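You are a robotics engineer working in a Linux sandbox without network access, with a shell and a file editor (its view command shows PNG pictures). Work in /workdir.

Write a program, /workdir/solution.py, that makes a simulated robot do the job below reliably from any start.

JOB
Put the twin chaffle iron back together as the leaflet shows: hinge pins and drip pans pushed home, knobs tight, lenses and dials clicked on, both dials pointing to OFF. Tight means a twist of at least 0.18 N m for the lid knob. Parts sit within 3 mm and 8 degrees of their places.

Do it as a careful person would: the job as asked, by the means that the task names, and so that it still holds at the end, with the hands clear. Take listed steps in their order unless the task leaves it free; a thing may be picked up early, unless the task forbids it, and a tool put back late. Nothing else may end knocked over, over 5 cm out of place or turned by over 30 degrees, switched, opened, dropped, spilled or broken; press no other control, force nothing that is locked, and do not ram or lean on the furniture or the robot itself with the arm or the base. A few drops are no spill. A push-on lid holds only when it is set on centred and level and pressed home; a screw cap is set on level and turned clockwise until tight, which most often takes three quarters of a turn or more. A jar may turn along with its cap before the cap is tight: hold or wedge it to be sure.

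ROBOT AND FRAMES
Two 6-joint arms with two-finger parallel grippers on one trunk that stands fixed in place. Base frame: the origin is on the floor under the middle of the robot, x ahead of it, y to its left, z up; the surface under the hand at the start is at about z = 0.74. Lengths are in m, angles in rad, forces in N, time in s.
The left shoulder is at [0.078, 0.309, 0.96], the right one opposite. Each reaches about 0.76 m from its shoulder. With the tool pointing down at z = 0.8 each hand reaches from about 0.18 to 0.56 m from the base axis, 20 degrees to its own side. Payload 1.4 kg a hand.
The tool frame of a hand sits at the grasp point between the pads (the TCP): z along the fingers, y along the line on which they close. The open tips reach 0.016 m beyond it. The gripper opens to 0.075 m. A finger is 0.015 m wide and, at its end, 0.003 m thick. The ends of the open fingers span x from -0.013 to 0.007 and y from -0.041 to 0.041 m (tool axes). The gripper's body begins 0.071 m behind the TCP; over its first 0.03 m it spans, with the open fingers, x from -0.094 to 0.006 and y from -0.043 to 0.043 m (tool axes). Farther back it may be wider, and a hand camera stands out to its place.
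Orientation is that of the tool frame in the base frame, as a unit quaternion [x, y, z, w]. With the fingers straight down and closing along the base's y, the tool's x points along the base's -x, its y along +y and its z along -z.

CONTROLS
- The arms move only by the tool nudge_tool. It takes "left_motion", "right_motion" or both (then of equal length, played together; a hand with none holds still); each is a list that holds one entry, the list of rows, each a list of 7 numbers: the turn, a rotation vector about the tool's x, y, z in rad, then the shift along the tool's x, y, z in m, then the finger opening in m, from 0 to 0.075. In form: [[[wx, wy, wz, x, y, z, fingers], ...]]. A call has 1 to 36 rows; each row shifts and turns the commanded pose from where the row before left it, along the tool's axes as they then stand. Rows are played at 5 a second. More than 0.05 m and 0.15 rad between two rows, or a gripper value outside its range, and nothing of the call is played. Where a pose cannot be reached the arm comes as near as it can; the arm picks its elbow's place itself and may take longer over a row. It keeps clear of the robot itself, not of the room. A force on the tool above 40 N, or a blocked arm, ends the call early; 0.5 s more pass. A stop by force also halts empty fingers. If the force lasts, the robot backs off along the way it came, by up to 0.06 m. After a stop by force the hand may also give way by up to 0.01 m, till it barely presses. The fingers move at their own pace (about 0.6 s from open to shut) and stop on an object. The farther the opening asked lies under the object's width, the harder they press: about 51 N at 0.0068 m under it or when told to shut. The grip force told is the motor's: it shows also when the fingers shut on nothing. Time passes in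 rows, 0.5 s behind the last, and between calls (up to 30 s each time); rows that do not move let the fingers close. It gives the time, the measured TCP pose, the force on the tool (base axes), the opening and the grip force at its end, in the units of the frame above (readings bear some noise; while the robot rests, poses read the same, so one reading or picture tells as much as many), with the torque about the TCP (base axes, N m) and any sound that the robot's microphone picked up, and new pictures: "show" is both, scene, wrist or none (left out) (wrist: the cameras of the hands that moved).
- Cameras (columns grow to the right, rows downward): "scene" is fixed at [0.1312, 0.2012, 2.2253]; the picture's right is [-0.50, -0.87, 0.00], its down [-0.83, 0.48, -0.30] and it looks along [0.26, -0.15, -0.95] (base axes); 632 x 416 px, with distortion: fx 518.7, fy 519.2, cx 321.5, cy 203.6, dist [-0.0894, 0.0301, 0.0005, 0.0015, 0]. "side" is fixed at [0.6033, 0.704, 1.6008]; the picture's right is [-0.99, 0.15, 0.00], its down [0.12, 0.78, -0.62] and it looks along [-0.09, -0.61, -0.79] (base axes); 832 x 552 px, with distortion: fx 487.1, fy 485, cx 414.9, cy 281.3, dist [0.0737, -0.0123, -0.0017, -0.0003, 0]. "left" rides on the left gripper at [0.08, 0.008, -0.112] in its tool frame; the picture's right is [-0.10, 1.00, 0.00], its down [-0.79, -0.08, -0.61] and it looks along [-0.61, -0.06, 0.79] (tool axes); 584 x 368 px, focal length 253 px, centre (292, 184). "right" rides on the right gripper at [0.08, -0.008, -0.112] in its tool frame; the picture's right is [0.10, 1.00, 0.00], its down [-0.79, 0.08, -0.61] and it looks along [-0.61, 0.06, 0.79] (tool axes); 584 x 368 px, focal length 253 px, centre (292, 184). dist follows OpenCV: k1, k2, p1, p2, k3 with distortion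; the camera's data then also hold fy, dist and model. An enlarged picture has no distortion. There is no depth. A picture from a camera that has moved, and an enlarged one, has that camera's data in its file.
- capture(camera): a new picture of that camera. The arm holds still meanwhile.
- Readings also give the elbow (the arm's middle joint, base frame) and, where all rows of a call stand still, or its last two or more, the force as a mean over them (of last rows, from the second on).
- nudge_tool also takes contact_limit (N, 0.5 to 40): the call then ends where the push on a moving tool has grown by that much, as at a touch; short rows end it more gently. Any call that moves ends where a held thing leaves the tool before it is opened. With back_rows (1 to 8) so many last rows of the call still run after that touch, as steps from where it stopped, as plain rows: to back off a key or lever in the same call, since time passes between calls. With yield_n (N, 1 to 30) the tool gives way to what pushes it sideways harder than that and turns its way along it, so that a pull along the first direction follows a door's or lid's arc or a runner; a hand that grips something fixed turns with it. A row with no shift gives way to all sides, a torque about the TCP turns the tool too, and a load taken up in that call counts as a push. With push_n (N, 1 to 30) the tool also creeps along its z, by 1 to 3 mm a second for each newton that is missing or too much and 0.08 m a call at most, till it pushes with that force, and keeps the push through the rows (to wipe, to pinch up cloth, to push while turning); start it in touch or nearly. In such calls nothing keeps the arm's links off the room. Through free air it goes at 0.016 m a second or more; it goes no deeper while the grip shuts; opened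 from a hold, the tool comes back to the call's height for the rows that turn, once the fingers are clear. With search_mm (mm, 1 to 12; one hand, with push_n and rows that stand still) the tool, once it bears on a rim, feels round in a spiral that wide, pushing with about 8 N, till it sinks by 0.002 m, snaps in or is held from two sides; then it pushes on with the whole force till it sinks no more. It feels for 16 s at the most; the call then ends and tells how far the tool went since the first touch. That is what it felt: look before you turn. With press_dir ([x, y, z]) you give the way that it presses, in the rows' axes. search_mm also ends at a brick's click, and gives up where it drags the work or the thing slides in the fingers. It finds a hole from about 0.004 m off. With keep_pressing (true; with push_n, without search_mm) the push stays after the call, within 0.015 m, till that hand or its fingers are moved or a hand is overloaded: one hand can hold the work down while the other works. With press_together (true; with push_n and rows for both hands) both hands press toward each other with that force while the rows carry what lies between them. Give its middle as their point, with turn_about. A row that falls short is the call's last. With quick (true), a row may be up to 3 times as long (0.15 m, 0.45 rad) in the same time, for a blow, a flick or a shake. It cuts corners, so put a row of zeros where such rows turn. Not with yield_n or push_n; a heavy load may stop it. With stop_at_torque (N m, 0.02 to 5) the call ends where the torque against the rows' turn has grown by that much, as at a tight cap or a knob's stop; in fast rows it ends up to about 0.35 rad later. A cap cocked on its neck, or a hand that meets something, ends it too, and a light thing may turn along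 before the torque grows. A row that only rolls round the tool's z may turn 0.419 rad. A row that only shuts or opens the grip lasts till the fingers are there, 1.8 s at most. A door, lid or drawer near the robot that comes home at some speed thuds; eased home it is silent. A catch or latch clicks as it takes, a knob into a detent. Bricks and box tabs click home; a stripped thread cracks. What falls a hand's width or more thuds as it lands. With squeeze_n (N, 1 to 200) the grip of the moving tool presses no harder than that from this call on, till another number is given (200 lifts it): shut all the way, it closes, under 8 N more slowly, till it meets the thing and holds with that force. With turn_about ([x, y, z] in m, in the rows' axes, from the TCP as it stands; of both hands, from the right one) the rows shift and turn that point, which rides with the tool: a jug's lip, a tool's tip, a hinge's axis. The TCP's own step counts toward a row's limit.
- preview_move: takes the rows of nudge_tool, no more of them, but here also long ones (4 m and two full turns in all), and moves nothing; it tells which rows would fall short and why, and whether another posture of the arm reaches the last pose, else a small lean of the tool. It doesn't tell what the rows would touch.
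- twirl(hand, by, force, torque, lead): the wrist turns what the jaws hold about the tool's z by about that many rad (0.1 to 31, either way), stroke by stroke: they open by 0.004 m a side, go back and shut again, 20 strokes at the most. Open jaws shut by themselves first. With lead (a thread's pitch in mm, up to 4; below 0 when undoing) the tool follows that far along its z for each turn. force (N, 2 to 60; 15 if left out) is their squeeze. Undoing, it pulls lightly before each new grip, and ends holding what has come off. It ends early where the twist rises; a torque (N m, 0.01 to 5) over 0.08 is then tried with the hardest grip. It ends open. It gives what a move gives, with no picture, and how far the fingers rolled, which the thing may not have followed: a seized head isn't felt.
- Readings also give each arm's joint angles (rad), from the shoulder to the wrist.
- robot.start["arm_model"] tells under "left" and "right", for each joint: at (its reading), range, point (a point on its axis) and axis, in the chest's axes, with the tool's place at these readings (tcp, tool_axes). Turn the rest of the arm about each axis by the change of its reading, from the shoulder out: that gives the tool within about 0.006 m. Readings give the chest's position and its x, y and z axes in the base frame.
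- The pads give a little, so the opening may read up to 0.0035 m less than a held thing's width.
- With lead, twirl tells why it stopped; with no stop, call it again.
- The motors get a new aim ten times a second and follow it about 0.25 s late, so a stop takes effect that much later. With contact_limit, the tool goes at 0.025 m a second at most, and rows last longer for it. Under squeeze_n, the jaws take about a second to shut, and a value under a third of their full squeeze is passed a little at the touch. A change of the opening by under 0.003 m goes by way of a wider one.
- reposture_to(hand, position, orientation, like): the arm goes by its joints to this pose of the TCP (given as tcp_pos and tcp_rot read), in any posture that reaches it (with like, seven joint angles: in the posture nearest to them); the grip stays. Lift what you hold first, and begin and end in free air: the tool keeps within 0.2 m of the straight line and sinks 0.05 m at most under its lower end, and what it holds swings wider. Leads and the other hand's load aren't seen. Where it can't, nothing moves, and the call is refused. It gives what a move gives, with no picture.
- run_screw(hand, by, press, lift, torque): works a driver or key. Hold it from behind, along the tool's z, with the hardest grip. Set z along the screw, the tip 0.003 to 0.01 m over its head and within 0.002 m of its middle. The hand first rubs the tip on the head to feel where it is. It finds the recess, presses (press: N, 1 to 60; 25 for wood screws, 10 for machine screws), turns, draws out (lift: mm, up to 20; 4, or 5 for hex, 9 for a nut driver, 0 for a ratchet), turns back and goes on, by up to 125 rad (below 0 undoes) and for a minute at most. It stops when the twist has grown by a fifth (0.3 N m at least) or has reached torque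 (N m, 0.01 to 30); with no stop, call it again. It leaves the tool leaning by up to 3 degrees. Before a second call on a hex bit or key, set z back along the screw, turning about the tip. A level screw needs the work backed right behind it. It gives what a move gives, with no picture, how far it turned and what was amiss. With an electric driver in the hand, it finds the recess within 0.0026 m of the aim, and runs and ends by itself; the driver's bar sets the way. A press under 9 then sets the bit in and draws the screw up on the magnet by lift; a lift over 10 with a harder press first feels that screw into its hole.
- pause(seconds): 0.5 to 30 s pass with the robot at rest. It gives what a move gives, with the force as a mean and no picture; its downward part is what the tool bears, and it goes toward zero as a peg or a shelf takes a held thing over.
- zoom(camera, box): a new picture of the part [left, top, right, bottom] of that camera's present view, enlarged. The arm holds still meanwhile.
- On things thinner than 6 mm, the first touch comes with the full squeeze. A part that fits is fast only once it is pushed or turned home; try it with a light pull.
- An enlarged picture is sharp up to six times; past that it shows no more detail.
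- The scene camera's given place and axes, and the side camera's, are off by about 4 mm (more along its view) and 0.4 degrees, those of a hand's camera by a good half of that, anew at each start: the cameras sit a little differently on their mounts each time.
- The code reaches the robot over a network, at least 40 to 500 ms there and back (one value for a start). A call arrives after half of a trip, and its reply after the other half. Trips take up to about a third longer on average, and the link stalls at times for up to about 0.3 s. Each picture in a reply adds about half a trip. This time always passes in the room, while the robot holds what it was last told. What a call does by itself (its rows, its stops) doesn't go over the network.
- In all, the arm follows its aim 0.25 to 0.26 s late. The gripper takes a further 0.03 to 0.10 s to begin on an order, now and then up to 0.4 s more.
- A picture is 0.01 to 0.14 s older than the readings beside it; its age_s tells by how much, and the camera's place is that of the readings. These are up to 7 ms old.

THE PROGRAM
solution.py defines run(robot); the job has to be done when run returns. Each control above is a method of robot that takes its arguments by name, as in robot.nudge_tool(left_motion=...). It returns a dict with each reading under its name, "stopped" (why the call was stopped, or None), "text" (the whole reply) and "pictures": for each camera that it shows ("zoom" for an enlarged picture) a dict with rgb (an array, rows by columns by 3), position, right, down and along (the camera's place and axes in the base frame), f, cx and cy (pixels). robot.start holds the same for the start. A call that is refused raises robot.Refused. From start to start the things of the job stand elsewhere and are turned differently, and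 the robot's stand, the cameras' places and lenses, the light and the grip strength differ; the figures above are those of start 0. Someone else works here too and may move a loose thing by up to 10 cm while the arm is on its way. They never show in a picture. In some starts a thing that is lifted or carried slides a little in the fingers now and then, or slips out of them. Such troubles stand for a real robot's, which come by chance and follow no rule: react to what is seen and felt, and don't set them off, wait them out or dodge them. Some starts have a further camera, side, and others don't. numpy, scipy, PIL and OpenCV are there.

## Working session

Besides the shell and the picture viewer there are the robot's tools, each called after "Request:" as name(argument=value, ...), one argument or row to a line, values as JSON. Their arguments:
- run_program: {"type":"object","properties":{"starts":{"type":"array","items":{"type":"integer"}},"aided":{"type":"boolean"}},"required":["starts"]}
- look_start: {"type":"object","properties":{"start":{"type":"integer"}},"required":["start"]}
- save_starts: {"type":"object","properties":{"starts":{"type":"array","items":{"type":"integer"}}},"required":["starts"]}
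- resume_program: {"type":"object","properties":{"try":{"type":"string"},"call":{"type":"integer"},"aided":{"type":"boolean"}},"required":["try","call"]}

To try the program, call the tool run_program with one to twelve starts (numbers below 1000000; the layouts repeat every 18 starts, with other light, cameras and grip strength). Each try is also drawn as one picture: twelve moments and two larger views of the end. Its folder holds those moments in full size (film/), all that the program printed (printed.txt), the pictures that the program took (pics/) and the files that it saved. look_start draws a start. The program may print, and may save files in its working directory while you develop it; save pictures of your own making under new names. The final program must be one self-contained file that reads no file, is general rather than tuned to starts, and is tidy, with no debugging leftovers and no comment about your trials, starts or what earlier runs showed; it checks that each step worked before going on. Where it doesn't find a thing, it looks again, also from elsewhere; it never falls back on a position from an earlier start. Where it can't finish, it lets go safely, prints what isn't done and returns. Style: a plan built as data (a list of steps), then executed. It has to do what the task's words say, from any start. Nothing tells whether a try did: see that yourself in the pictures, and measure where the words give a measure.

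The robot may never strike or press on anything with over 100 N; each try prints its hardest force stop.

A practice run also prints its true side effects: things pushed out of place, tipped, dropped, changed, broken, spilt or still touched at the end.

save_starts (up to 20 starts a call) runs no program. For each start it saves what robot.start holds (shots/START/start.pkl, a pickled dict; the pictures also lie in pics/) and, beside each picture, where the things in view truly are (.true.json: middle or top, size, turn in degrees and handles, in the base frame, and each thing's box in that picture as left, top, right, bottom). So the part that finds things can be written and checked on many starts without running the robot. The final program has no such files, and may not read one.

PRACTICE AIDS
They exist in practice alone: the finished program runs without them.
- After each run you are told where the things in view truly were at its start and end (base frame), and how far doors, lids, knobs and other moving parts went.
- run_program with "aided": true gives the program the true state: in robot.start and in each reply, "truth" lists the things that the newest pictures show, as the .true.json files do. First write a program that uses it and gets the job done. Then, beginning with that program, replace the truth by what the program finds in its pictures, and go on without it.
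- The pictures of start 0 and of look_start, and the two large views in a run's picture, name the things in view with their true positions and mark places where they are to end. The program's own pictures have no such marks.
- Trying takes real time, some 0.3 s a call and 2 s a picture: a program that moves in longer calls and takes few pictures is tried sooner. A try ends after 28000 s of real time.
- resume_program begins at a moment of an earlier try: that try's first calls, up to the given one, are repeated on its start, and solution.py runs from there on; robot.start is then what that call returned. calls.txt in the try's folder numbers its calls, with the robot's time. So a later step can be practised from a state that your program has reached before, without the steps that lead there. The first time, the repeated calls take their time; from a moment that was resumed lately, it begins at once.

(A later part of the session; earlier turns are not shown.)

```bash
cd /workdir; cat src/k_skills.py
```

```text
# ---------------------------------------------------------------- skills

TIGHT = 0.26


def likeliest(fitting):
    """The fit near what was expected or, if that is poor and a wider search does clearly better, the fit from that."""
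    near = fitting(False)
    far = fitting(True) if near.seen < 0.62 else near
    if far.seen > 1.2 * near.seen + 0.03: note("wide", near.seen, far.seen, twist_between(near.pose, far.pose))
    return far if far.seen > 1.2 * near.seen + 0.03 else near


class Track:
    """The straight way of a part into a seat. An offset on it is two lengths across it and the way still to go."""

    def __init__(self, step, seat, base):
        self.step, self.seat, self.base, self.key = step, seat, base, np.array(step.key) * MM
        across = np.cross(step.way, (1, 0, 0) if step.way[2] else UP)
        self.axes = np.array([np.cross(step.way, across), across, -step.way])
        self.hover = np.array([0, 0, (step.entry + 3) * MM - (step.seat[:3, 3] - seat[:3, 3]) @ step.way])

    @property
    def way(self):
        return self.base[:3, :3] @ self.step.way

    def place(self, offset):
        return self.base @ shift(offset @ self.axes) @ self.seat

    def offset(self, pose):
        return self.axes @ (apply(inverse(self.base) @ pose, self.key) - apply(self.seat, self.key))


class Skills:
    """What the hands can do with the parts and the base."""
    SEEN = 0.25
    TOUCH = np.zeros(6)

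    def __init__(self, robot):
        self.world = World(robot)
        self.hands = [Hand(robot, name, self.world) for name in ("left", "right")]
        self.planner = Planner(self.world, self.hands)

    def use(self, hand):
        for other in self.hands:
            if other is not hand:
                other.park()

    # ---- looking

    def sight(self, hand, thing, shift_mm):
        """Measures a thing that stands free; gives its pose in the hand's present reckoning."""
        views, turn_deg = hand.close_views(thing.surround), shift_mm * MM / DEG / thing.kind.shape.radius
        if thing is self.world.base:
            return self.sight_base(hand, views)
        fit = hand.see(thing, views, *((shift_mm, 2) if thing.step else ((shift_mm, shift_mm, 0.1), (0.05, 0.05, turn_deg))))
        note("sight", thing, views, fit, hand.shows(views[0], thing, fit.pose))
        if fit.seen < self.SEEN:
            raise Setback(f"the {thing.kind.name} is not where it was")
        thing.pose = fit.pose if thing.step else level(fit.pose)
        return fit.pose

    def sight_base(self, eye, views):
        """Measures the base in the views of an eye, a hand or the world's scene camera; gives its pose in that eye's reckoning."""
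        fit = eye.see(self.world.base, views, (2, 2, 0.1), (0.05, 0.05, 0.7))
        note("base", self.world.base, views, fit, None)
        if fit.seen < self.SEEN:
            raise Setback("the base is not where it was")
        self.world.move(self.world.base, level(fit.pose))
        return fit.pose

    def sight_load(self, hand, views, shift_mm=0.3, turn_deg=(0.7, 1.5, 0.7)):
        """Measures the part in the fingers anew, also allowing that it has slid."""
        fit = likeliest(lambda widely: hand.see_load(views, *(((4, 1, 4), (3, 7, 3)) if widely else (shift_mm, turn_deg))))
        note("load", hand.load, views, fit, None)
        if fit.seen < self.SEEN:
            raise Setback(f"the {hand.load.kind.name} has moved in the fingers")
        hand.hold(hand.load, fit.pose)

    def sight_track(self, hand, track):
        """Measures the base and the held part in the same pictures."""
        around_key = np.vstack([around(0.03, z, 8) + track.key for z in (0, 0.01)])
        views = hand.close_views(np.vstack([apply(hand.load.pose, np.vstack([around_key, hand.load.kind.shape.hull])),
                                            apply(self.world.base.pose @ track.step.seat, around_key)]))
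        track.base = self.sight_base(hand, views)
        self.sight_load(hand, views)

    def sight_placed(self, eye, thing):
        """Measures a part on the base against the base; gives the fit and the base's pose in the eye's present reckoning."""
        step, views = thing.step, eye.close_views(thing.surround)
        base = self.sight_base(eye, views)
        prior = base @ step.guided(inverse(self.world.base.pose) @ thing.pose)
        fit = likeliest(lambda widely: eye.fit(thing, views, prior, step.leeway(base, prior, widely)))
        note("seated", thing, views, fit, None)
        if fit.seen < self.SEEN:
            raise Setback(f"the {step} does not show in its place")
        fit.pose = base @ step.guided(inverse(base) @ fit.pose)
        self.world.move(thing, self.world.base.pose @ inverse(base) @ fit.pose)
        return fit, base

    # ---- carrying

    def approach(self, hand, thing, grip, opening):
        """Brings the fingers to a grip, measuring the thing on the way; gives its pose in the hand's present reckoning."""
        self.use(hand)
        hand.travel(backed(thing.pose @ grip, 0.06), opening)
        pose = self.sight(hand, thing, 3)
        hand.glide(backed(pose @ grip, 0.022))
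        pose = self.sight(hand, thing, 0.8)
        hand.settle(pose @ grip, 1.5 * MM)
        return pose

    def pick(self, move):
        hand, thing, grips = move.hand, move.thing, move.thing.kind.grips
        pose = self.approach(hand, thing, grips.poses[move.grip], grips.openings[move.grip])
        hand.grip(0, squeeze_n=200)
        if not -4.5 * MM < hand.width - grips.widths[move.grip] < 2 * MM:
            hand.grip(grips.openings[move.grip])
            raise Setback(f"the fingers did not close on the {thing.kind.name}")
        views = hand.close_views(thing.surround)
        step, thing.step, thing.fast, thing.checked = thing.step, None, False, False
        hand.hold(thing, pose)
        hand.lag.weigh(thing.kind.weight, 0.6)
        self.sight_load(hand, views, (0.6, 1.5, 0.6), (1, 0.7, 1.5))
        if step:
            self.withdraw(hand, step)
        hand.glide(raised(hand.pose, 0.015))

    def withdraw(self, hand, step):
        """Draws the held part out of its seat; one that sticks is left there."""
        way = self.world.base.pose[:3, :3] @ step.way
        depth = (hand.load.pose - self.world.base.pose @ step.seat)[:3, 3] @ way + (step.entry + 6) * MM
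        if depth > 0:
            goal = shift(-depth * way) @ hand.pose
            hand.glide(goal, 0.005, wrench=np.r_[-step.force * way, 0, 0, 0])
            hand.glide(hand.pose, wrench=self.TOUCH)
            if (hand.pose - goal)[:3, 3] @ way > 7 * MM:
                hand.load.step = step
                self.let_go(hand)
                raise Setback(f"the {step} sticks")

    def let_go(self, hand):
        hand.grip(hand.width + PLAY + 2 * MM)
        if hand.load: note("weight", round(hand.lag.state[-1], 2))
        hand.unload()
        hand.glide(backed(hand.pose, 0.03), 0.006)

    def set_down(self, hand, pose):
        thing = hand.load
        hand.travel(raised(pose, 0.025) @ inverse(hand.held))
        with contextlib.suppress(Setback):
            self.sight_load(hand, hand.close_views(thing.surround))
        hand.settle(raised(pose, 0.005) @ inverse(hand.held), 2 * MM)
        hand.glide(pose @ inverse(hand.held), 0.003, wrench=np.r_[-UP, 0, 0, 0], at=hand.burden)
        thing.pose = level(thing.pose)
        self.let_go(hand)

    def drag(self, move):
        """Slides a thing over the table, pinched or hooked by the shut fingertips."""
        hand, thing, drags = move.hand, move.thing, move.thing.kind.drags
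        slide, opening = (move.stopover - thing.pose)[:3, 3], drags.openings[move.grip]
        force, squeeze = (7 * unit(slide) + 4 * UP, 200) if thing is self.world.base else (-1.5 * UP * (opening == 0), 12)
        self.approach(hand, thing, drags.poses[move.grip], opening)
        hand.grip(0, squeeze_n=squeeze)
        start, lead = hand.pose, np.zeros(3)
        note("drag", hand.width * 1e3, opening * 1e3, slide)
        for _ in range(3):
            hand.glide(shift(slide + lead) @ start, 0.01, wrench=np.r_[force, 0, 0, 0], at=TIPS)
            short = (slide - (hand.pose - start)[:3, 3]) * (1, 1, 0)
            note("short", short)
            if np.linalg.norm(short) < 8 * MM:
                break
            lead = np.clip(lead + short, -0.04, 0.04)
        hand.glide(hand.pose, wrench=self.TOUCH)
        note("dragged", twist_between(start, hand.pose))
        self.world.move(thing, shift(*(hand.pose - start)[:2, 3], 0) @ thing.pose)
        hand.grip(opening)
        hand.glide(backed(hand.pose, 0.035), 0.006)

    # ---- fitting

    def peck(self, hand, track, goal, force=0.0):
        """Takes the held part to an offset on its track, pressing it on with this force; gives the offset reached."""
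        free = not force and goal[2] > track.hover[2] - 1.5 * MM
        hand.glide(track.place(goal) @ inverse(hand.held), 0.004, wrench=None if free else np.r_[force * track.way, 0, 0, 0],
                   at=apply(hand.held, track.key))
        note("peck", goal, force, "found", track.offset(hand.load.pose))
        return track.offset(hand.load.pose)

    def insert(self, hand, step):
        """Lines the held part up before its seat, takes it in and lets it go."""
        thing, hand.heard, drift = hand.load, "", self.world.drift(step)
        track = Track(step, drift @ self.planner.best_seat(hand, step), self.world.base.pose)
        hand.travel(raised(track.place(track.hover), 0.04) @ inverse(hand.held))
        self.sight_track(hand, track)
        track = Track(step, drift @ self.planner.best_seat(hand, step, hand.load.pose), track.base)
        hand.settle(track.place(track.hover + (0, 0, 2 * MM)) @ inverse(hand.held), 2.5 * MM)
        self.sight_track(hand, track)
        try:
            now = self.work_in(hand, track)
            if step.finish == "centre":
                self.centre(hand, track, now)
            if step.finish == "click":
                self.click(hand, track, now)
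        except Setback:
            self.withdraw(hand, step)
            raise
        thing.step, thing.fast = step, step.finish == "click"
        lying = track.place(np.array([0, 0, max(now[2], 0) * (step.finish in ("shove", "screw"))]))
        try:
            self.let_go(hand)
        finally:
            hand.unload()
            thing.pose = self.world.base.pose @ inverse(track.base) @ lying

    def work_in(self, hand, track):
        """Takes the held part in by short pecks, each a little aside if the last one stuck; gives the offset reached."""
        step, now = track.step, track.offset(hand.load.pose)
        for _ in range(3):
            if np.linalg.norm(now[:2]) > 1.0 * MM or abs(now[2] - track.hover[2]) > 2.5 * MM:
                now = self.peck(hand, track, track.hover)
        misses, bias, aside, stride = 0, np.zeros(2), np.zeros(2), 8 * MM
        while now[2] > step.slack * MM:
            before, goal = now, np.r_[aside + bias, max(now[2] - stride, (step.slack - 4.5) * MM)]
            now, stride = self.peck(hand, track, goal), 12 * MM
            bias = np.clip(bias + 0.35 * (aside - now[:2]), -2 * MM, 2 * MM)
            if now[2] > step.slack * MM and before[2] - now[2] < 0.6 * (before[2] - goal[2]):
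                before, now = now, self.peck(hand, track, np.r_[0.5 * (now[:2] + aside), now[2] - MM], step.force)
                if now[2] > max(before[2] - 2.5 * MM, step.slack * MM):
                    misses, stride = misses + 1, 8 * MM
                    if misses > 12:
                        raise Setback(f"the {step} does not go in")
                    aside = 0.7 * MM * math.sqrt(misses - 1) * np.array([math.cos(2.4 * misses), math.sin(2.4 * misses)])
                    self.peck(hand, track, np.r_[aside + bias, min(before[2] + 4 * MM, track.hover[2] + MM)])
                    if misses % 3 == 0:
                        self.sight_track(hand, track)
                    now = track.offset(hand.load.pose)
        return now

    def centre(self, hand, track, now):
        """Sets a part that its seat does not guide down anew until it is in the middle."""
        bias = np.zeros(2)
        for _ in range(5):
            if np.linalg.norm(now[:2]) < 1.1 * MM:
                break
            self.peck(hand, track, np.r_[bias, 4 * MM])
            now = self.peck(hand, track, np.r_[bias, -1.5 * MM])
            bias -= 0.5 * now[:2]

    def click(self, hand, track, now):
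        """Presses the held part down harder and harder until it snaps on."""
        for force in (3, 6, 9, 12, 15):
            if "snap" not in hand.heard:
                self.peck(hand, track, np.r_[now[:2], 0], force)
        hand.glide(hand.pose, wrench=self.TOUCH)
        if "snap" not in hand.heard:
            raise Setback(f"the {track.step} does not click on")

    def shove(self, thing):
        """Pushes a part home with the shut fingertips."""
        step = thing.step

        def course(base, pose):
            way = base[:3, :3] @ step.way
            heel = pose @ np.r_[np.array(thing.kind.heel) * MM, 1]
            return heel[:3], way, ((base @ step.seat)[:3, 3] - pose[:3, 3]) @ way

        heel, way, distance = course(self.world.base.pose, thing.pose)
        hand, tool = self.planner.best_push(thing, heel, way, distance, 5 * MM)
        self.use(hand)
        hand.travel(raised(shift(-9 * MM * way) @ tool, 0.035), 0)
        fit, base = self.sight_placed(hand, thing)
        seen, way, distance = course(base, fit.pose)
        start, home = shift(seen - heel - 8 * MM * way) @ tool, shift(seen - heel + distance * way) @ tool
        hand.settle(start, 1.5 * MM)
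        hand.glide(home, 0.004, wrench=self.TOUCH)
        with contextlib.suppress(Setback):
            for force in (3, 6, 9, 12)[:3 + (thing.faults > 0)]:
                hand.follow([home] * 3, np.r_[force * way, 0, 0, 0], TIPS)
                note("shove", force, (apply(hand.pose, TIPS) - apply(home, TIPS)) @ base[:3, :3])
                if (apply(hand.pose, TIPS) - apply(home, TIPS)) @ way > (4 + force) * MM:
                    break
        hand.follow([home] * 2, self.TOUCH)
        thing.pose = shift(np.clip((apply(hand.pose, TIPS) - apply(start, TIPS)) @ way - 8 * MM, 0, distance) * way) @ thing.pose
        hand.glide(shift(-10 * MM * way) @ home, 0.006, wrench=self.TOUCH)
        hand.glide(raised(hand.pose, 0.035))

    def screw(self, thing):
        """Turns a knob clockwise by long strokes with a light squeeze and, once it resists, by short ones with a harder squeeze.

        The first stroke is made with open fingers, to tell the twist from the joints' friction.
        """
        hand, grips = self.planner.best_stroke(thing)
        wide, yaw = thing.kind.grips.widths[0] + 4 * PLAY, yaw_of(thing.pose)

        def aim():
            fit, base = self.sight_placed(hand, thing)
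            return flat_pose(*fit.pose[:2, 3], (base @ thing.step.seat)[2, 3] + 2 * MM, yaw) @ grips

        def stroke(tools, squeeze):
            hand.follow([tool for tool in tools[::-1] if np.linalg.norm(tool - tools[0]) < np.linalg.norm(hand.pose - tools[0])] + [tools[0]])
            if np.linalg.norm(apply(hand.pose, TIPS) - apply(tools[0], TIPS)) > 2 * MM:
                hand.settle(tools[0], 1.5 * MM)
            if squeeze:
                hand.grip(0, squeeze_n=squeeze)
                if hand.width < 0.02:
                    raise Setback(f"the fingers did not close on the {thing.step}")
            hand.follow(tools, np.r_[-1.5 * UP * (squeeze > 0), 0, 0, 0], inverse(grips[0])[:3, 3])
            moment = hand.reply[hand.name + "_moment"][2]
            note("turn", squeeze, moment, hand.width * 1e3, twist_between(tools[-1], hand.pose), hand.reply[hand.name + "_wrist_force"])
            hand.grip(wide)
            return moment

        self.use(hand)
        hand.travel(backed(thing.pose @ grips[0], 0.035), wide)
        tools = aim()
        hand.settle(tools[0], 1.5 * MM)
        idle, twists, squeeze = stroke(tools, 0), [0.0], 0
        while sum(twist > TIGHT for twist in twists) < 2:
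            if len(twists) * len(grips) > 500:
                raise Setback(f"the {thing.step} does not get tight")
            if twists[-1] < 0.1:
                squeeze = 14
                twists.append(stroke(tools, squeeze) - idle)
            else:
                tools, squeeze = aim(), np.clip(squeeze + 8 * (twists[-1] < 1.15 * TIGHT), 25, 46).item()
                twists.append(stroke(tools[-5:], squeeze) - idle)
        hand.glide(backed(hand.pose, 0.035), 0.006)

    def align(self, thing):
        """Shifts and turns a part on the base, keeping its height and lean, until it is seen to be in its place."""
        move, grips = self.planner.best_take(thing), thing.kind.grips
        if move is None:
            raise Setback(f"the {thing.step} cannot be gripped")
        hand = move.hand
        self.approach(hand, thing, grips.poses[move.grip], grips.openings[move.grip])
        hand.grip(0, squeeze_n=15)
        goal = hand.pose
        for _ in range(6):
            fit, base = self.sight_placed(hand, thing)
            now, place = level(fit.pose), level(base @ thing.step.seat)
            off, before = twist_between(now, place), hand.pose
            note("align", off)
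            if np.linalg.norm(off[:2]) < 0.8 * MM and abs(off[5]) < 2 * DEG or np.linalg.norm((goal - before)[:3, 3]) > 0.02:
                break
            goal = place @ inverse(now) @ goal
            hand.glide(goal, 0.003, wrench=self.TOUCH)
            change = twist_between(fit.pose, hand.pose @ inverse(before) @ fit.pose)
            self.world.move(thing, twisted(thing.pose, change * (1, 1, 0, 0, 0, 1)))
        hand.glide(hand.pose, wrench=self.TOUCH)
        self.let_go(hand)
```

```bash
cd /workdir; cat src/h_world.py src/i_hand.py
```

```text
# ---------------------------------------------------------------- what lies where

@dataclass(eq=False)
class Thing:
    """The base or a part. Once it has a step, it is on the base and moves with it; it is fast when the step's finish is made."""
    kind: Kind
    pose: np.ndarray
    step: object = None
    fast: bool = False
    checked: bool = False
    faults: int = 0

    @property
    def solid(self):
        return self.kind.shape, self.pose

    @property
    def surround(self):
        return apply(self.pose, 1.3 * self.kind.shape.hull)


def level(pose, height=TABLE):
    return flat_pose(pose[0, 3], pose[1, 3], height, yaw_of(pose))


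def zoom_box(view, pixels, most):
    """The least box of the picture's own shape that holds the pixels, enlarging by so much at most."""
    half = view.size / 2 * np.clip((np.ptp(pixels, axis=0) / view.size).max(), 1 / most, 1)
    middle = np.clip((pixels.min(0) + pixels.max(0)) / 2, half, view.size - half)
    return [int(round(v)) for v in (*(middle - half), *(middle + half))]


class World:
    """The table and the things on it, as the scene camera and the hands have seen them."""
    SOUGHT = (TEAL, YELLOW, LOWER, UPPER, RING, PAN, KNOB, DIAL, LENS, PIN)

    def __init__(self, robot):
        self.robot, self.things, self.fixed = robot, [], []
        self.base = self.eye = self.map = self.top = self.wide = None

    def solids(self, *but):
        return self.fixed + [thing.solid for thing in self.things if thing not in but]

    def loose(self, kind=None):
        return [thing for thing in self.things if thing.step is None and thing is not self.base and kind in (None, thing.kind)]

    def within(self, zone):
        """The loose things that are in this solid or next to it."""
        shape, pose = zone
        return [thing for thing in self.loose() if shape.distance(apply(inverse(pose) @ thing.pose, thing.kind.shape.hull)).min() < 0.014]

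    def part(self, step):
        return next((thing for thing in self.things if thing.step is step), None)

    def riders(self, thing):
        """The pin and the knob that hold a lid."""
        return [other for other in self.things if other.step and thing.step and other.step.on is thing.step]

    def drift(self, step):
        """The shift, in the base's frame, of a knob's seat with the lid that it goes on."""
        if step.kind is not KNOB:
            return np.eye(4)
        return shift(*(inverse(self.base.pose) @ self.part(step.on).pose - step.on.seat)[:2, 3], 0)

    def move(self, thing, pose):
        """Moves a thing together with all that it carries."""
        change, thing.pose = pose @ inverse(thing.pose), pose
        for other in self.things:
            if other.step and thing is self.base:
                other.pose = change @ other.pose
        for rider in self.riders(thing):
            if rider.kind is KNOB:
                rider.pose = pose @ inverse(thing.step.seat) @ rider.step.seat

    def gaps(self, poses, balls, solids, far=0.03):
        """For each pose, the least gap between the balls that ride with it and the table or these solids."""
        points = apply(poses, balls[:, :3]).reshape(-1, 3)
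        radii = np.tile(balls[:, 3], len(poses))
        gaps = np.minimum(points[:, 2] - TABLE - radii, far)
        for shape, pose in solids:
            corners = apply(pose, shape.hull)
            outside = np.maximum(corners.min(0) - points, points - corners.max(0)).max(1)
            near = np.flatnonzero(outside - radii < gaps)
            gaps[near] = np.minimum(gaps[near], shape.distance(apply(inverse(pose), points[near])) - radii[near])
        return gaps.reshape(len(poses), len(balls)).min(1, initial=far)

    def overview(self):
        """Enlarged scene pictures that cover the arms' reach at about 1 mm a pixel."""
        self.wide = wide = View(self.robot.capture(camera="scene")["pictures"]["scene"], self.eye)
        places = mesh(np.arange(0.13, 0.9, 0.02), np.arange(-0.74, 0.75, 0.02), [TABLE])
        pixels, depth = wide.project(places[np.hypot(places[:, 0], np.abs(places[:, 1]) - 0.3) < 0.9])
        pixels, times = pixels[wide.inside(pixels)], np.clip(np.median(depth) / wide.focal / MM, 1, 6)
        size, boxes = 0.92 * wide.size / times, []
        rows = np.linspace(pixels[:, 1].min(), pixels[:, 1].max(), math.ceil(np.ptp(pixels[:, 1]) / size[1]) + 1)
        for top, bottom in zip(rows, rows[1:]):
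            strip = pixels[(pixels[:, 1] >= top) & (pixels[:, 1] <= bottom), 0]
            columns = np.linspace(strip.min(), strip.max(), math.ceil(np.ptp(strip) / size[0]) + 1)
            boxes += [zoom_box(wide, np.array([[left, top], [right, bottom]]), times) for left, right in zip(columns, columns[1:])]
        return [View(self.robot.zoom(camera="scene", box=box)["pictures"]["zoom"], wide.pose) for box in boxes]

    def colours_on_table(self, view):
        """The colours of a view from above, with all ruled out but the table top; notes its outline and the leaflet."""
        middle = view.project(mesh(np.linspace(0.3, 0.7, 60), np.linspace(-0.45, 0.45, 120), [TABLE]))[0].astype(int)
        colours = Colours(view, np.median(Colours.features(view.rgb[None, middle[:, 1], middle[:, 0]])[0], 0))
        self.top = colours.largest("table")
        if len(self.top) < 3:
            raise Setback("the table is not in view")
        colours.rule_out(255 - self.table_mask(view))
        paper = colours.largest("white")
        if len(paper) and np.ptp(paper[:, 1]) > 0.2:
            left, right = (paper[np.argmax(paper @ (-1, 0.5 * side))] for side in (1, -1))
            self.fixed = [(leaflet_shape(np.linalg.norm(left - right) / MM),
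                           flat_pose(*(left + right) / 2, TABLE, math.atan2(right[0] - left[0], left[1] - right[1])))]
        colours.rule_out(view.covered(self.fixed, 4))
        return colours

    def table_mask(self, view):
        places = view.on_plane(mesh(*(np.arange(2, n, 4) for n in view.size)), TABLE)
        faces = ConvexHull(self.top).equations
        inside = ((places[:, :2] @ faces[:, :2].T + faces[:, 2]).max(1) < 0).reshape((view.size + 1) // 4).T
        return cv2.resize(inside.astype(np.uint8) * 255, tuple(view.size), interpolation=cv2.INTER_NEAREST)

    def find(self, kind, colours, others, doubt=0.0):
        """The pose of the likeliest thing of this kind that stands on the table in a view, or None."""
        view = colours.view
        for _ in range(3):
            pose, score = colours.best_place(kind, TABLE)
            if score < 0.45:
                break
            cover = spread((3, 3, 0.1), (0.05, 0.05, 0.3 / max(kind.shape.radius, 0.05))) + doubt
            fits = [fit_pose([view], kind.shape, pose @ turn(2, flip), cover, others) for flip in (0, math.pi)[:1 + (kind is BASE)]]
            fit = max(fits, key=lambda fit: fit.seen)
            pose = pointing([view], fit.pose) if kind is DIAL else fit.pose
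            colours.rule_out(view.covered([(kind.shape, fit.pose)], 3))
            if pose is not None and fit.seen * score > 0.2:
                return level(pose)
        return None

    def chart(self):
        """The first look: takes the scene camera's height from the base's size, finds the parts and maps the table."""
        views = self.overview()
        view = TableMap(views).view
        rough = self.find(BASE, self.colours_on_table(view), [])
        if rough is None:
            raise Setback("the base is not in view")
        seen = fit_pose(views, BASE.shape, rough, spread((4, 4, 8), (0.01, 0.01, 0.5))).pose
        self.eye = shift(0, 0, TABLE - seen[2, 3]) @ views[0].pose
        for view in views:
            view.pose = self.eye
        self.map = TableMap(views)
        self.survey(self.map.view)
        view = self.map.view
        self.map.learn((self.table_mask(view) & ~view.covered(self.solids(), 3)).T > 0)

    def survey(self, view=None):
        """Finds the base and all loose parts anew."""
        view = view or TableMap(self.overview()).view
        colours = self.colours_on_table(view)
        placed = [thing for thing in self.things if thing.step]
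        pose = self.find(BASE, colours, [])
        if pose is None:
            raise Setback("the base is not in view")
        self.base = self.base or Thing(BASE, pose)
        self.things = [self.base, *placed]
        self.move(self.base, pose)
        colours.rule_out(view.covered(self.solids(), 3))
        for kind in self.SOUGHT:
            for _ in range(self.missing(kind)):
                pose = self.find(kind, colours, self.solids())
                if pose is not None:
                    self.things.append(Thing(kind, pose))

    def missing(self, kind):
        return sum(step.kind is kind for step in PLAN) - sum(thing.kind is kind for thing in self.things)

    def close_views(self, points):
        """Enlarged scene pictures of the base and of these points."""
        boxes = [zoom_box(self.wide, self.wide.project(shown)[0], 6) for shown in (self.base.surround, points)]
        return [View(self.robot.zoom(camera="scene", box=box)["pictures"]["zoom"], self.eye) for box in boxes]

    def see(self, thing, views, shift_mm, turn_deg):
        return self.fit(thing, views, thing.pose, spread(shift_mm, turn_deg))

    def fit(self, thing, views, prior, cover, *hiding):
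        fit = fit_pose(views, thing.kind.shape, prior, cover, [*hiding, *self.solids(thing)])
        turned = pointing(views, fit.pose) if thing.kind is DIAL else None
        fit.pose = fit.pose if turned is None else turned
        return fit


# ---------------------------------------------------------------- an arm with its camera, among the things

TIPS = np.array([0.0, 0.0, 0.016])


def raised(pose, height):
    return shift(0, 0, height) @ pose


def backed(tools, distance):
    """Tool poses drawn back upward in the plane of their fingers."""
    out = tools.copy()
    out[..., :3, 3] += distance * unit(UP - tools[..., :3, 1] * tools[..., 2:3, 1])
    return out


class Hand(Arm):
    """Travels clear of the things, looks at them, and keeps track of the part that it holds."""
    MOUNTS = {1: (-0.4966, -0.5477, 1.6011), -1: (-0.5332, -0.4838, 1.4148)}
    FINGERS_BOX = [146, 110, 438, 294]

    def __init__(self, robot, name, world):
        super().__init__(robot, name)
        self.world, self.load, self.held, self.table_colour = world, None, None, None
        self.mount = twisted(shift(0.0796, 0.0078 * self.side, -0.1118), np.r_[0, 0, 0, self.MOUNTS[self.side]])
        self.rest = shift(shoulder(self.side)) @ turn(2, 1.3 * self.side) @ shift(0.22, 0, 0.04) @ POINTING_DOWN

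    def read(self, reply):
        super().read(reply)
        if getattr(self, "load", None):
            self.load.pose = self.pose @ self.held

    @property
    def solid(self):
        return hand_shape(min(self.width, WIDE)), self.pose

    def balls(self, opening):
        balls = hand_balls(opening)
        if self.load:
            corners = apply(self.held, self.load.kind.shape.hull)
            balls = np.vstack([balls, np.c_[corners, np.full(len(corners), 3 * MM)]])
        return balls

    def travel(self, goal, opening=None, margin=0.012):
        """Goes to a pose, up at first and down at last, and no higher than it takes to clear all things."""
        balls = self.balls(max(self.width, opening or 0))
        start, end = self.calibration.true_joints(np.array([self.pose, goal]))
        count = 2 + math.ceil(np.abs(end - start) @ (0.5, 0.4, 0.3, 0.15, 0.12, 0.08) / 0.034)
        foot, seat = self.calibration.ends()
        path = np.array([foot @ chain(self.side, start + (end - start) * share)[0] @ seat
                         for share in 0.5 - 0.5 * np.cos(np.linspace(0, math.pi, count))])
        lifts, solids = np.zeros(count), self.world.solids(self.load)
        for _ in range(30):
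            poses = path.copy()
            poses[:, 2, 3] += lifts
            close = (self.world.gaps(poses, balls, solids) < margin) | (body_gap(poses) < 0.028)
            if not close.any():
                break
            lifts += 0.008 * close
            lifts = np.minimum(np.maximum.accumulate(lifts), np.maximum.accumulate(lifts[::-1])[::-1])
        else:
            raise Setback("there is no free way")
        path[:, 2, 3] += np.max([np.pad(lifts, 2, "edge")[i:i + count] for i in range(5)], axis=0)
        self.follow([*self.steps(self.pose, path[0]), *path, *self.steps(path[-1], goal)], opening=opening)

    @staticmethod
    def steps(start, end, length=0.018):
        """Poses along a line that slow down toward its end."""
        twist = twist_between(start, end)
        count = 2 + int(1.6 * max(np.linalg.norm(twist[:3]), 0.15 * np.linalg.norm(twist[3:])) / length)
        return [twisted(start, twist * math.sin(0.5 * math.pi * i / (count + 0.5)) / math.sin(0.5 * math.pi * count / (count + 0.5)))
                for i in range(1, count + 1)]

    def glide(self, goal, length=0.012, **options):
        self.follow(self.steps(self.pose, goal, length), **options)

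    def settle(self, goal, within):
        """Glides to a pose and corrects until the fingertips read as being there."""
        for _ in range(3):
            self.glide(goal, 0.006)
            if np.linalg.norm(apply(goal, TIPS) - apply(self.pose, TIPS)) < within:
                break

    def grip(self, opening, **options):
        if not self.in_step:
            self.fall_in_step(self.joints + self.lag.state[:6])
        self.play([self.aim], opening, **options)

    @property
    def parked(self):
        return np.linalg.norm(self.pose[:3, 3] - self.rest[:3, 3]) < 0.05

    def park(self):
        if not self.parked:
            self.travel(self.rest, margin=0.025)

    def doubt(self, point):
        """The covariance of the hand's pose, as a twist about this point."""
        pose, slope = self.calibration.tool(self.joints)
        return carried(slope @ self.calibration.cover @ slope.T, pose[:3, 3], point)

    def look(self):
        """Takes a picture; the table's speckles in it correct the arm's calibration."""
        view = View(self.robot.capture(camera=self.name)["pictures"][self.name], self.pose @ self.mount)
        eye = view.pose[:3, 3]
        bare = ~view.covered([self.solid, *self.world.solids()], 5)
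        fit = self.world.map.locate(view, 4 * self.doubt(eye) + spread(1, 0.3), bare)
        if fit:
            seen = fit.pose @ inverse(self.mount)
            cover = carried(fit.cover + spread(0.3, 0.08), eye, seen[:3, 3])
            self.calibration.update(self.joints, seen, np.linalg.inv(cover))
            bare &= self.world.table_mask(view)
            self.table_colour = np.median(Colours.features(view.rgb[None, bare > 0][:, ::5])[0], 0)
            self.read(self.reply)
        view.pose, view.located = self.pose @ self.mount, bool(fit)
        return view

    def close_views(self, points):
        """A wide picture and an enlarged one of these points."""
        view = self.look()
        box = zoom_box(view, np.clip(view.project(points)[0], 0, view.size), 4)
        return [view, View(self.robot.zoom(camera=self.name, box=box)["pictures"]["zoom"], view.pose)]

    def get_bearings(self):
        """Measures the camera's mount on the fingers, then the arm's errors from a few poses over the table."""
        for i, (reach, swing, heading, tilt) in enumerate(((0.33, 0, 0, 0), (0.42, -0.4, 0.4, 15), (0.45, 0.2, -0.7, 30),
                                                           (0.36, -0.3, -1.3, 0), (0.48, -0.1, -0.1, 25))):
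            place = shoulder(self.side) + reach * np.array([math.cos(swing), self.side * math.sin(swing), 0])
            self.travel(shift(*place[:2], TABLE + 0.15) @ hand_turn(heading * self.side, tilt * DEG), WIDE, 0.029)
            if i == 0:
                view = View(self.robot.zoom(camera=self.name, box=self.FINGERS_BOX)["pictures"]["zoom"], self.mount)
                fit = fit_pose([view], hand_shape(WIDE), np.eye(4), spread((1.5, 1.5, 4), 0.25, self.mount))
                self.mount = inverse(fit.pose) @ self.mount if fit.seen > 0.3 else self.mount
            self.look()

    def see(self, thing, views, shift_mm, turn_deg):
        """Fits a thing that does not move with the hand; the result holds in the hand's present reckoning."""
        cover = spread(shift_mm, turn_deg) + self.doubt(thing.pose[:3, 3])
        return self.fit(thing, views, thing.pose, cover)

    def see_load(self, views, shift_mm, turn_deg):
        """Fits the held part, which may have shifted along and turned about the tool's axes by so much."""
        cover = carried(spread(shift_mm, turn_deg, self.pose), apply(self.pose, (0, 0, 0.01)), self.load.pose[:3, 3])
        return self.fit(self.load, views, self.load.pose, cover)

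    def fit(self, thing, views, prior, cover):
        return self.world.fit(thing, views, prior, cover, self.solid)

    def hold(self, thing, pose):
        self.load, self.held, thing.pose = thing, inverse(self.pose) @ pose, pose
        self.burden = self.held[:3, 3]

    def unload(self):
        self.load = None
        self.lag.weigh(0, 0)

    def shows(self, view, thing, pose):
        """How well the thing's colours show at this pose; None if too little of it is in view."""
        colours, odds, total = Colours(view, self.table_colour), [], 0
        for colour, spots in thing.kind.shape.spots.items():
            if colour != "table":
                points, total = apply(pose, spots), total + len(spots)
                free = view.inside(view.project(points)[0], 2)
                for shape, place in (self.solid, *self.world.solids(thing)):
                    free &= ~shape.hides(apply(inverse(place), points), apply(inverse(place), view.pose[:3, 3]))
                odds += list(colours.at(colour, points[None])[0, free])
        return np.mean(odds) if len(odds) > 0.3 * total else None
```

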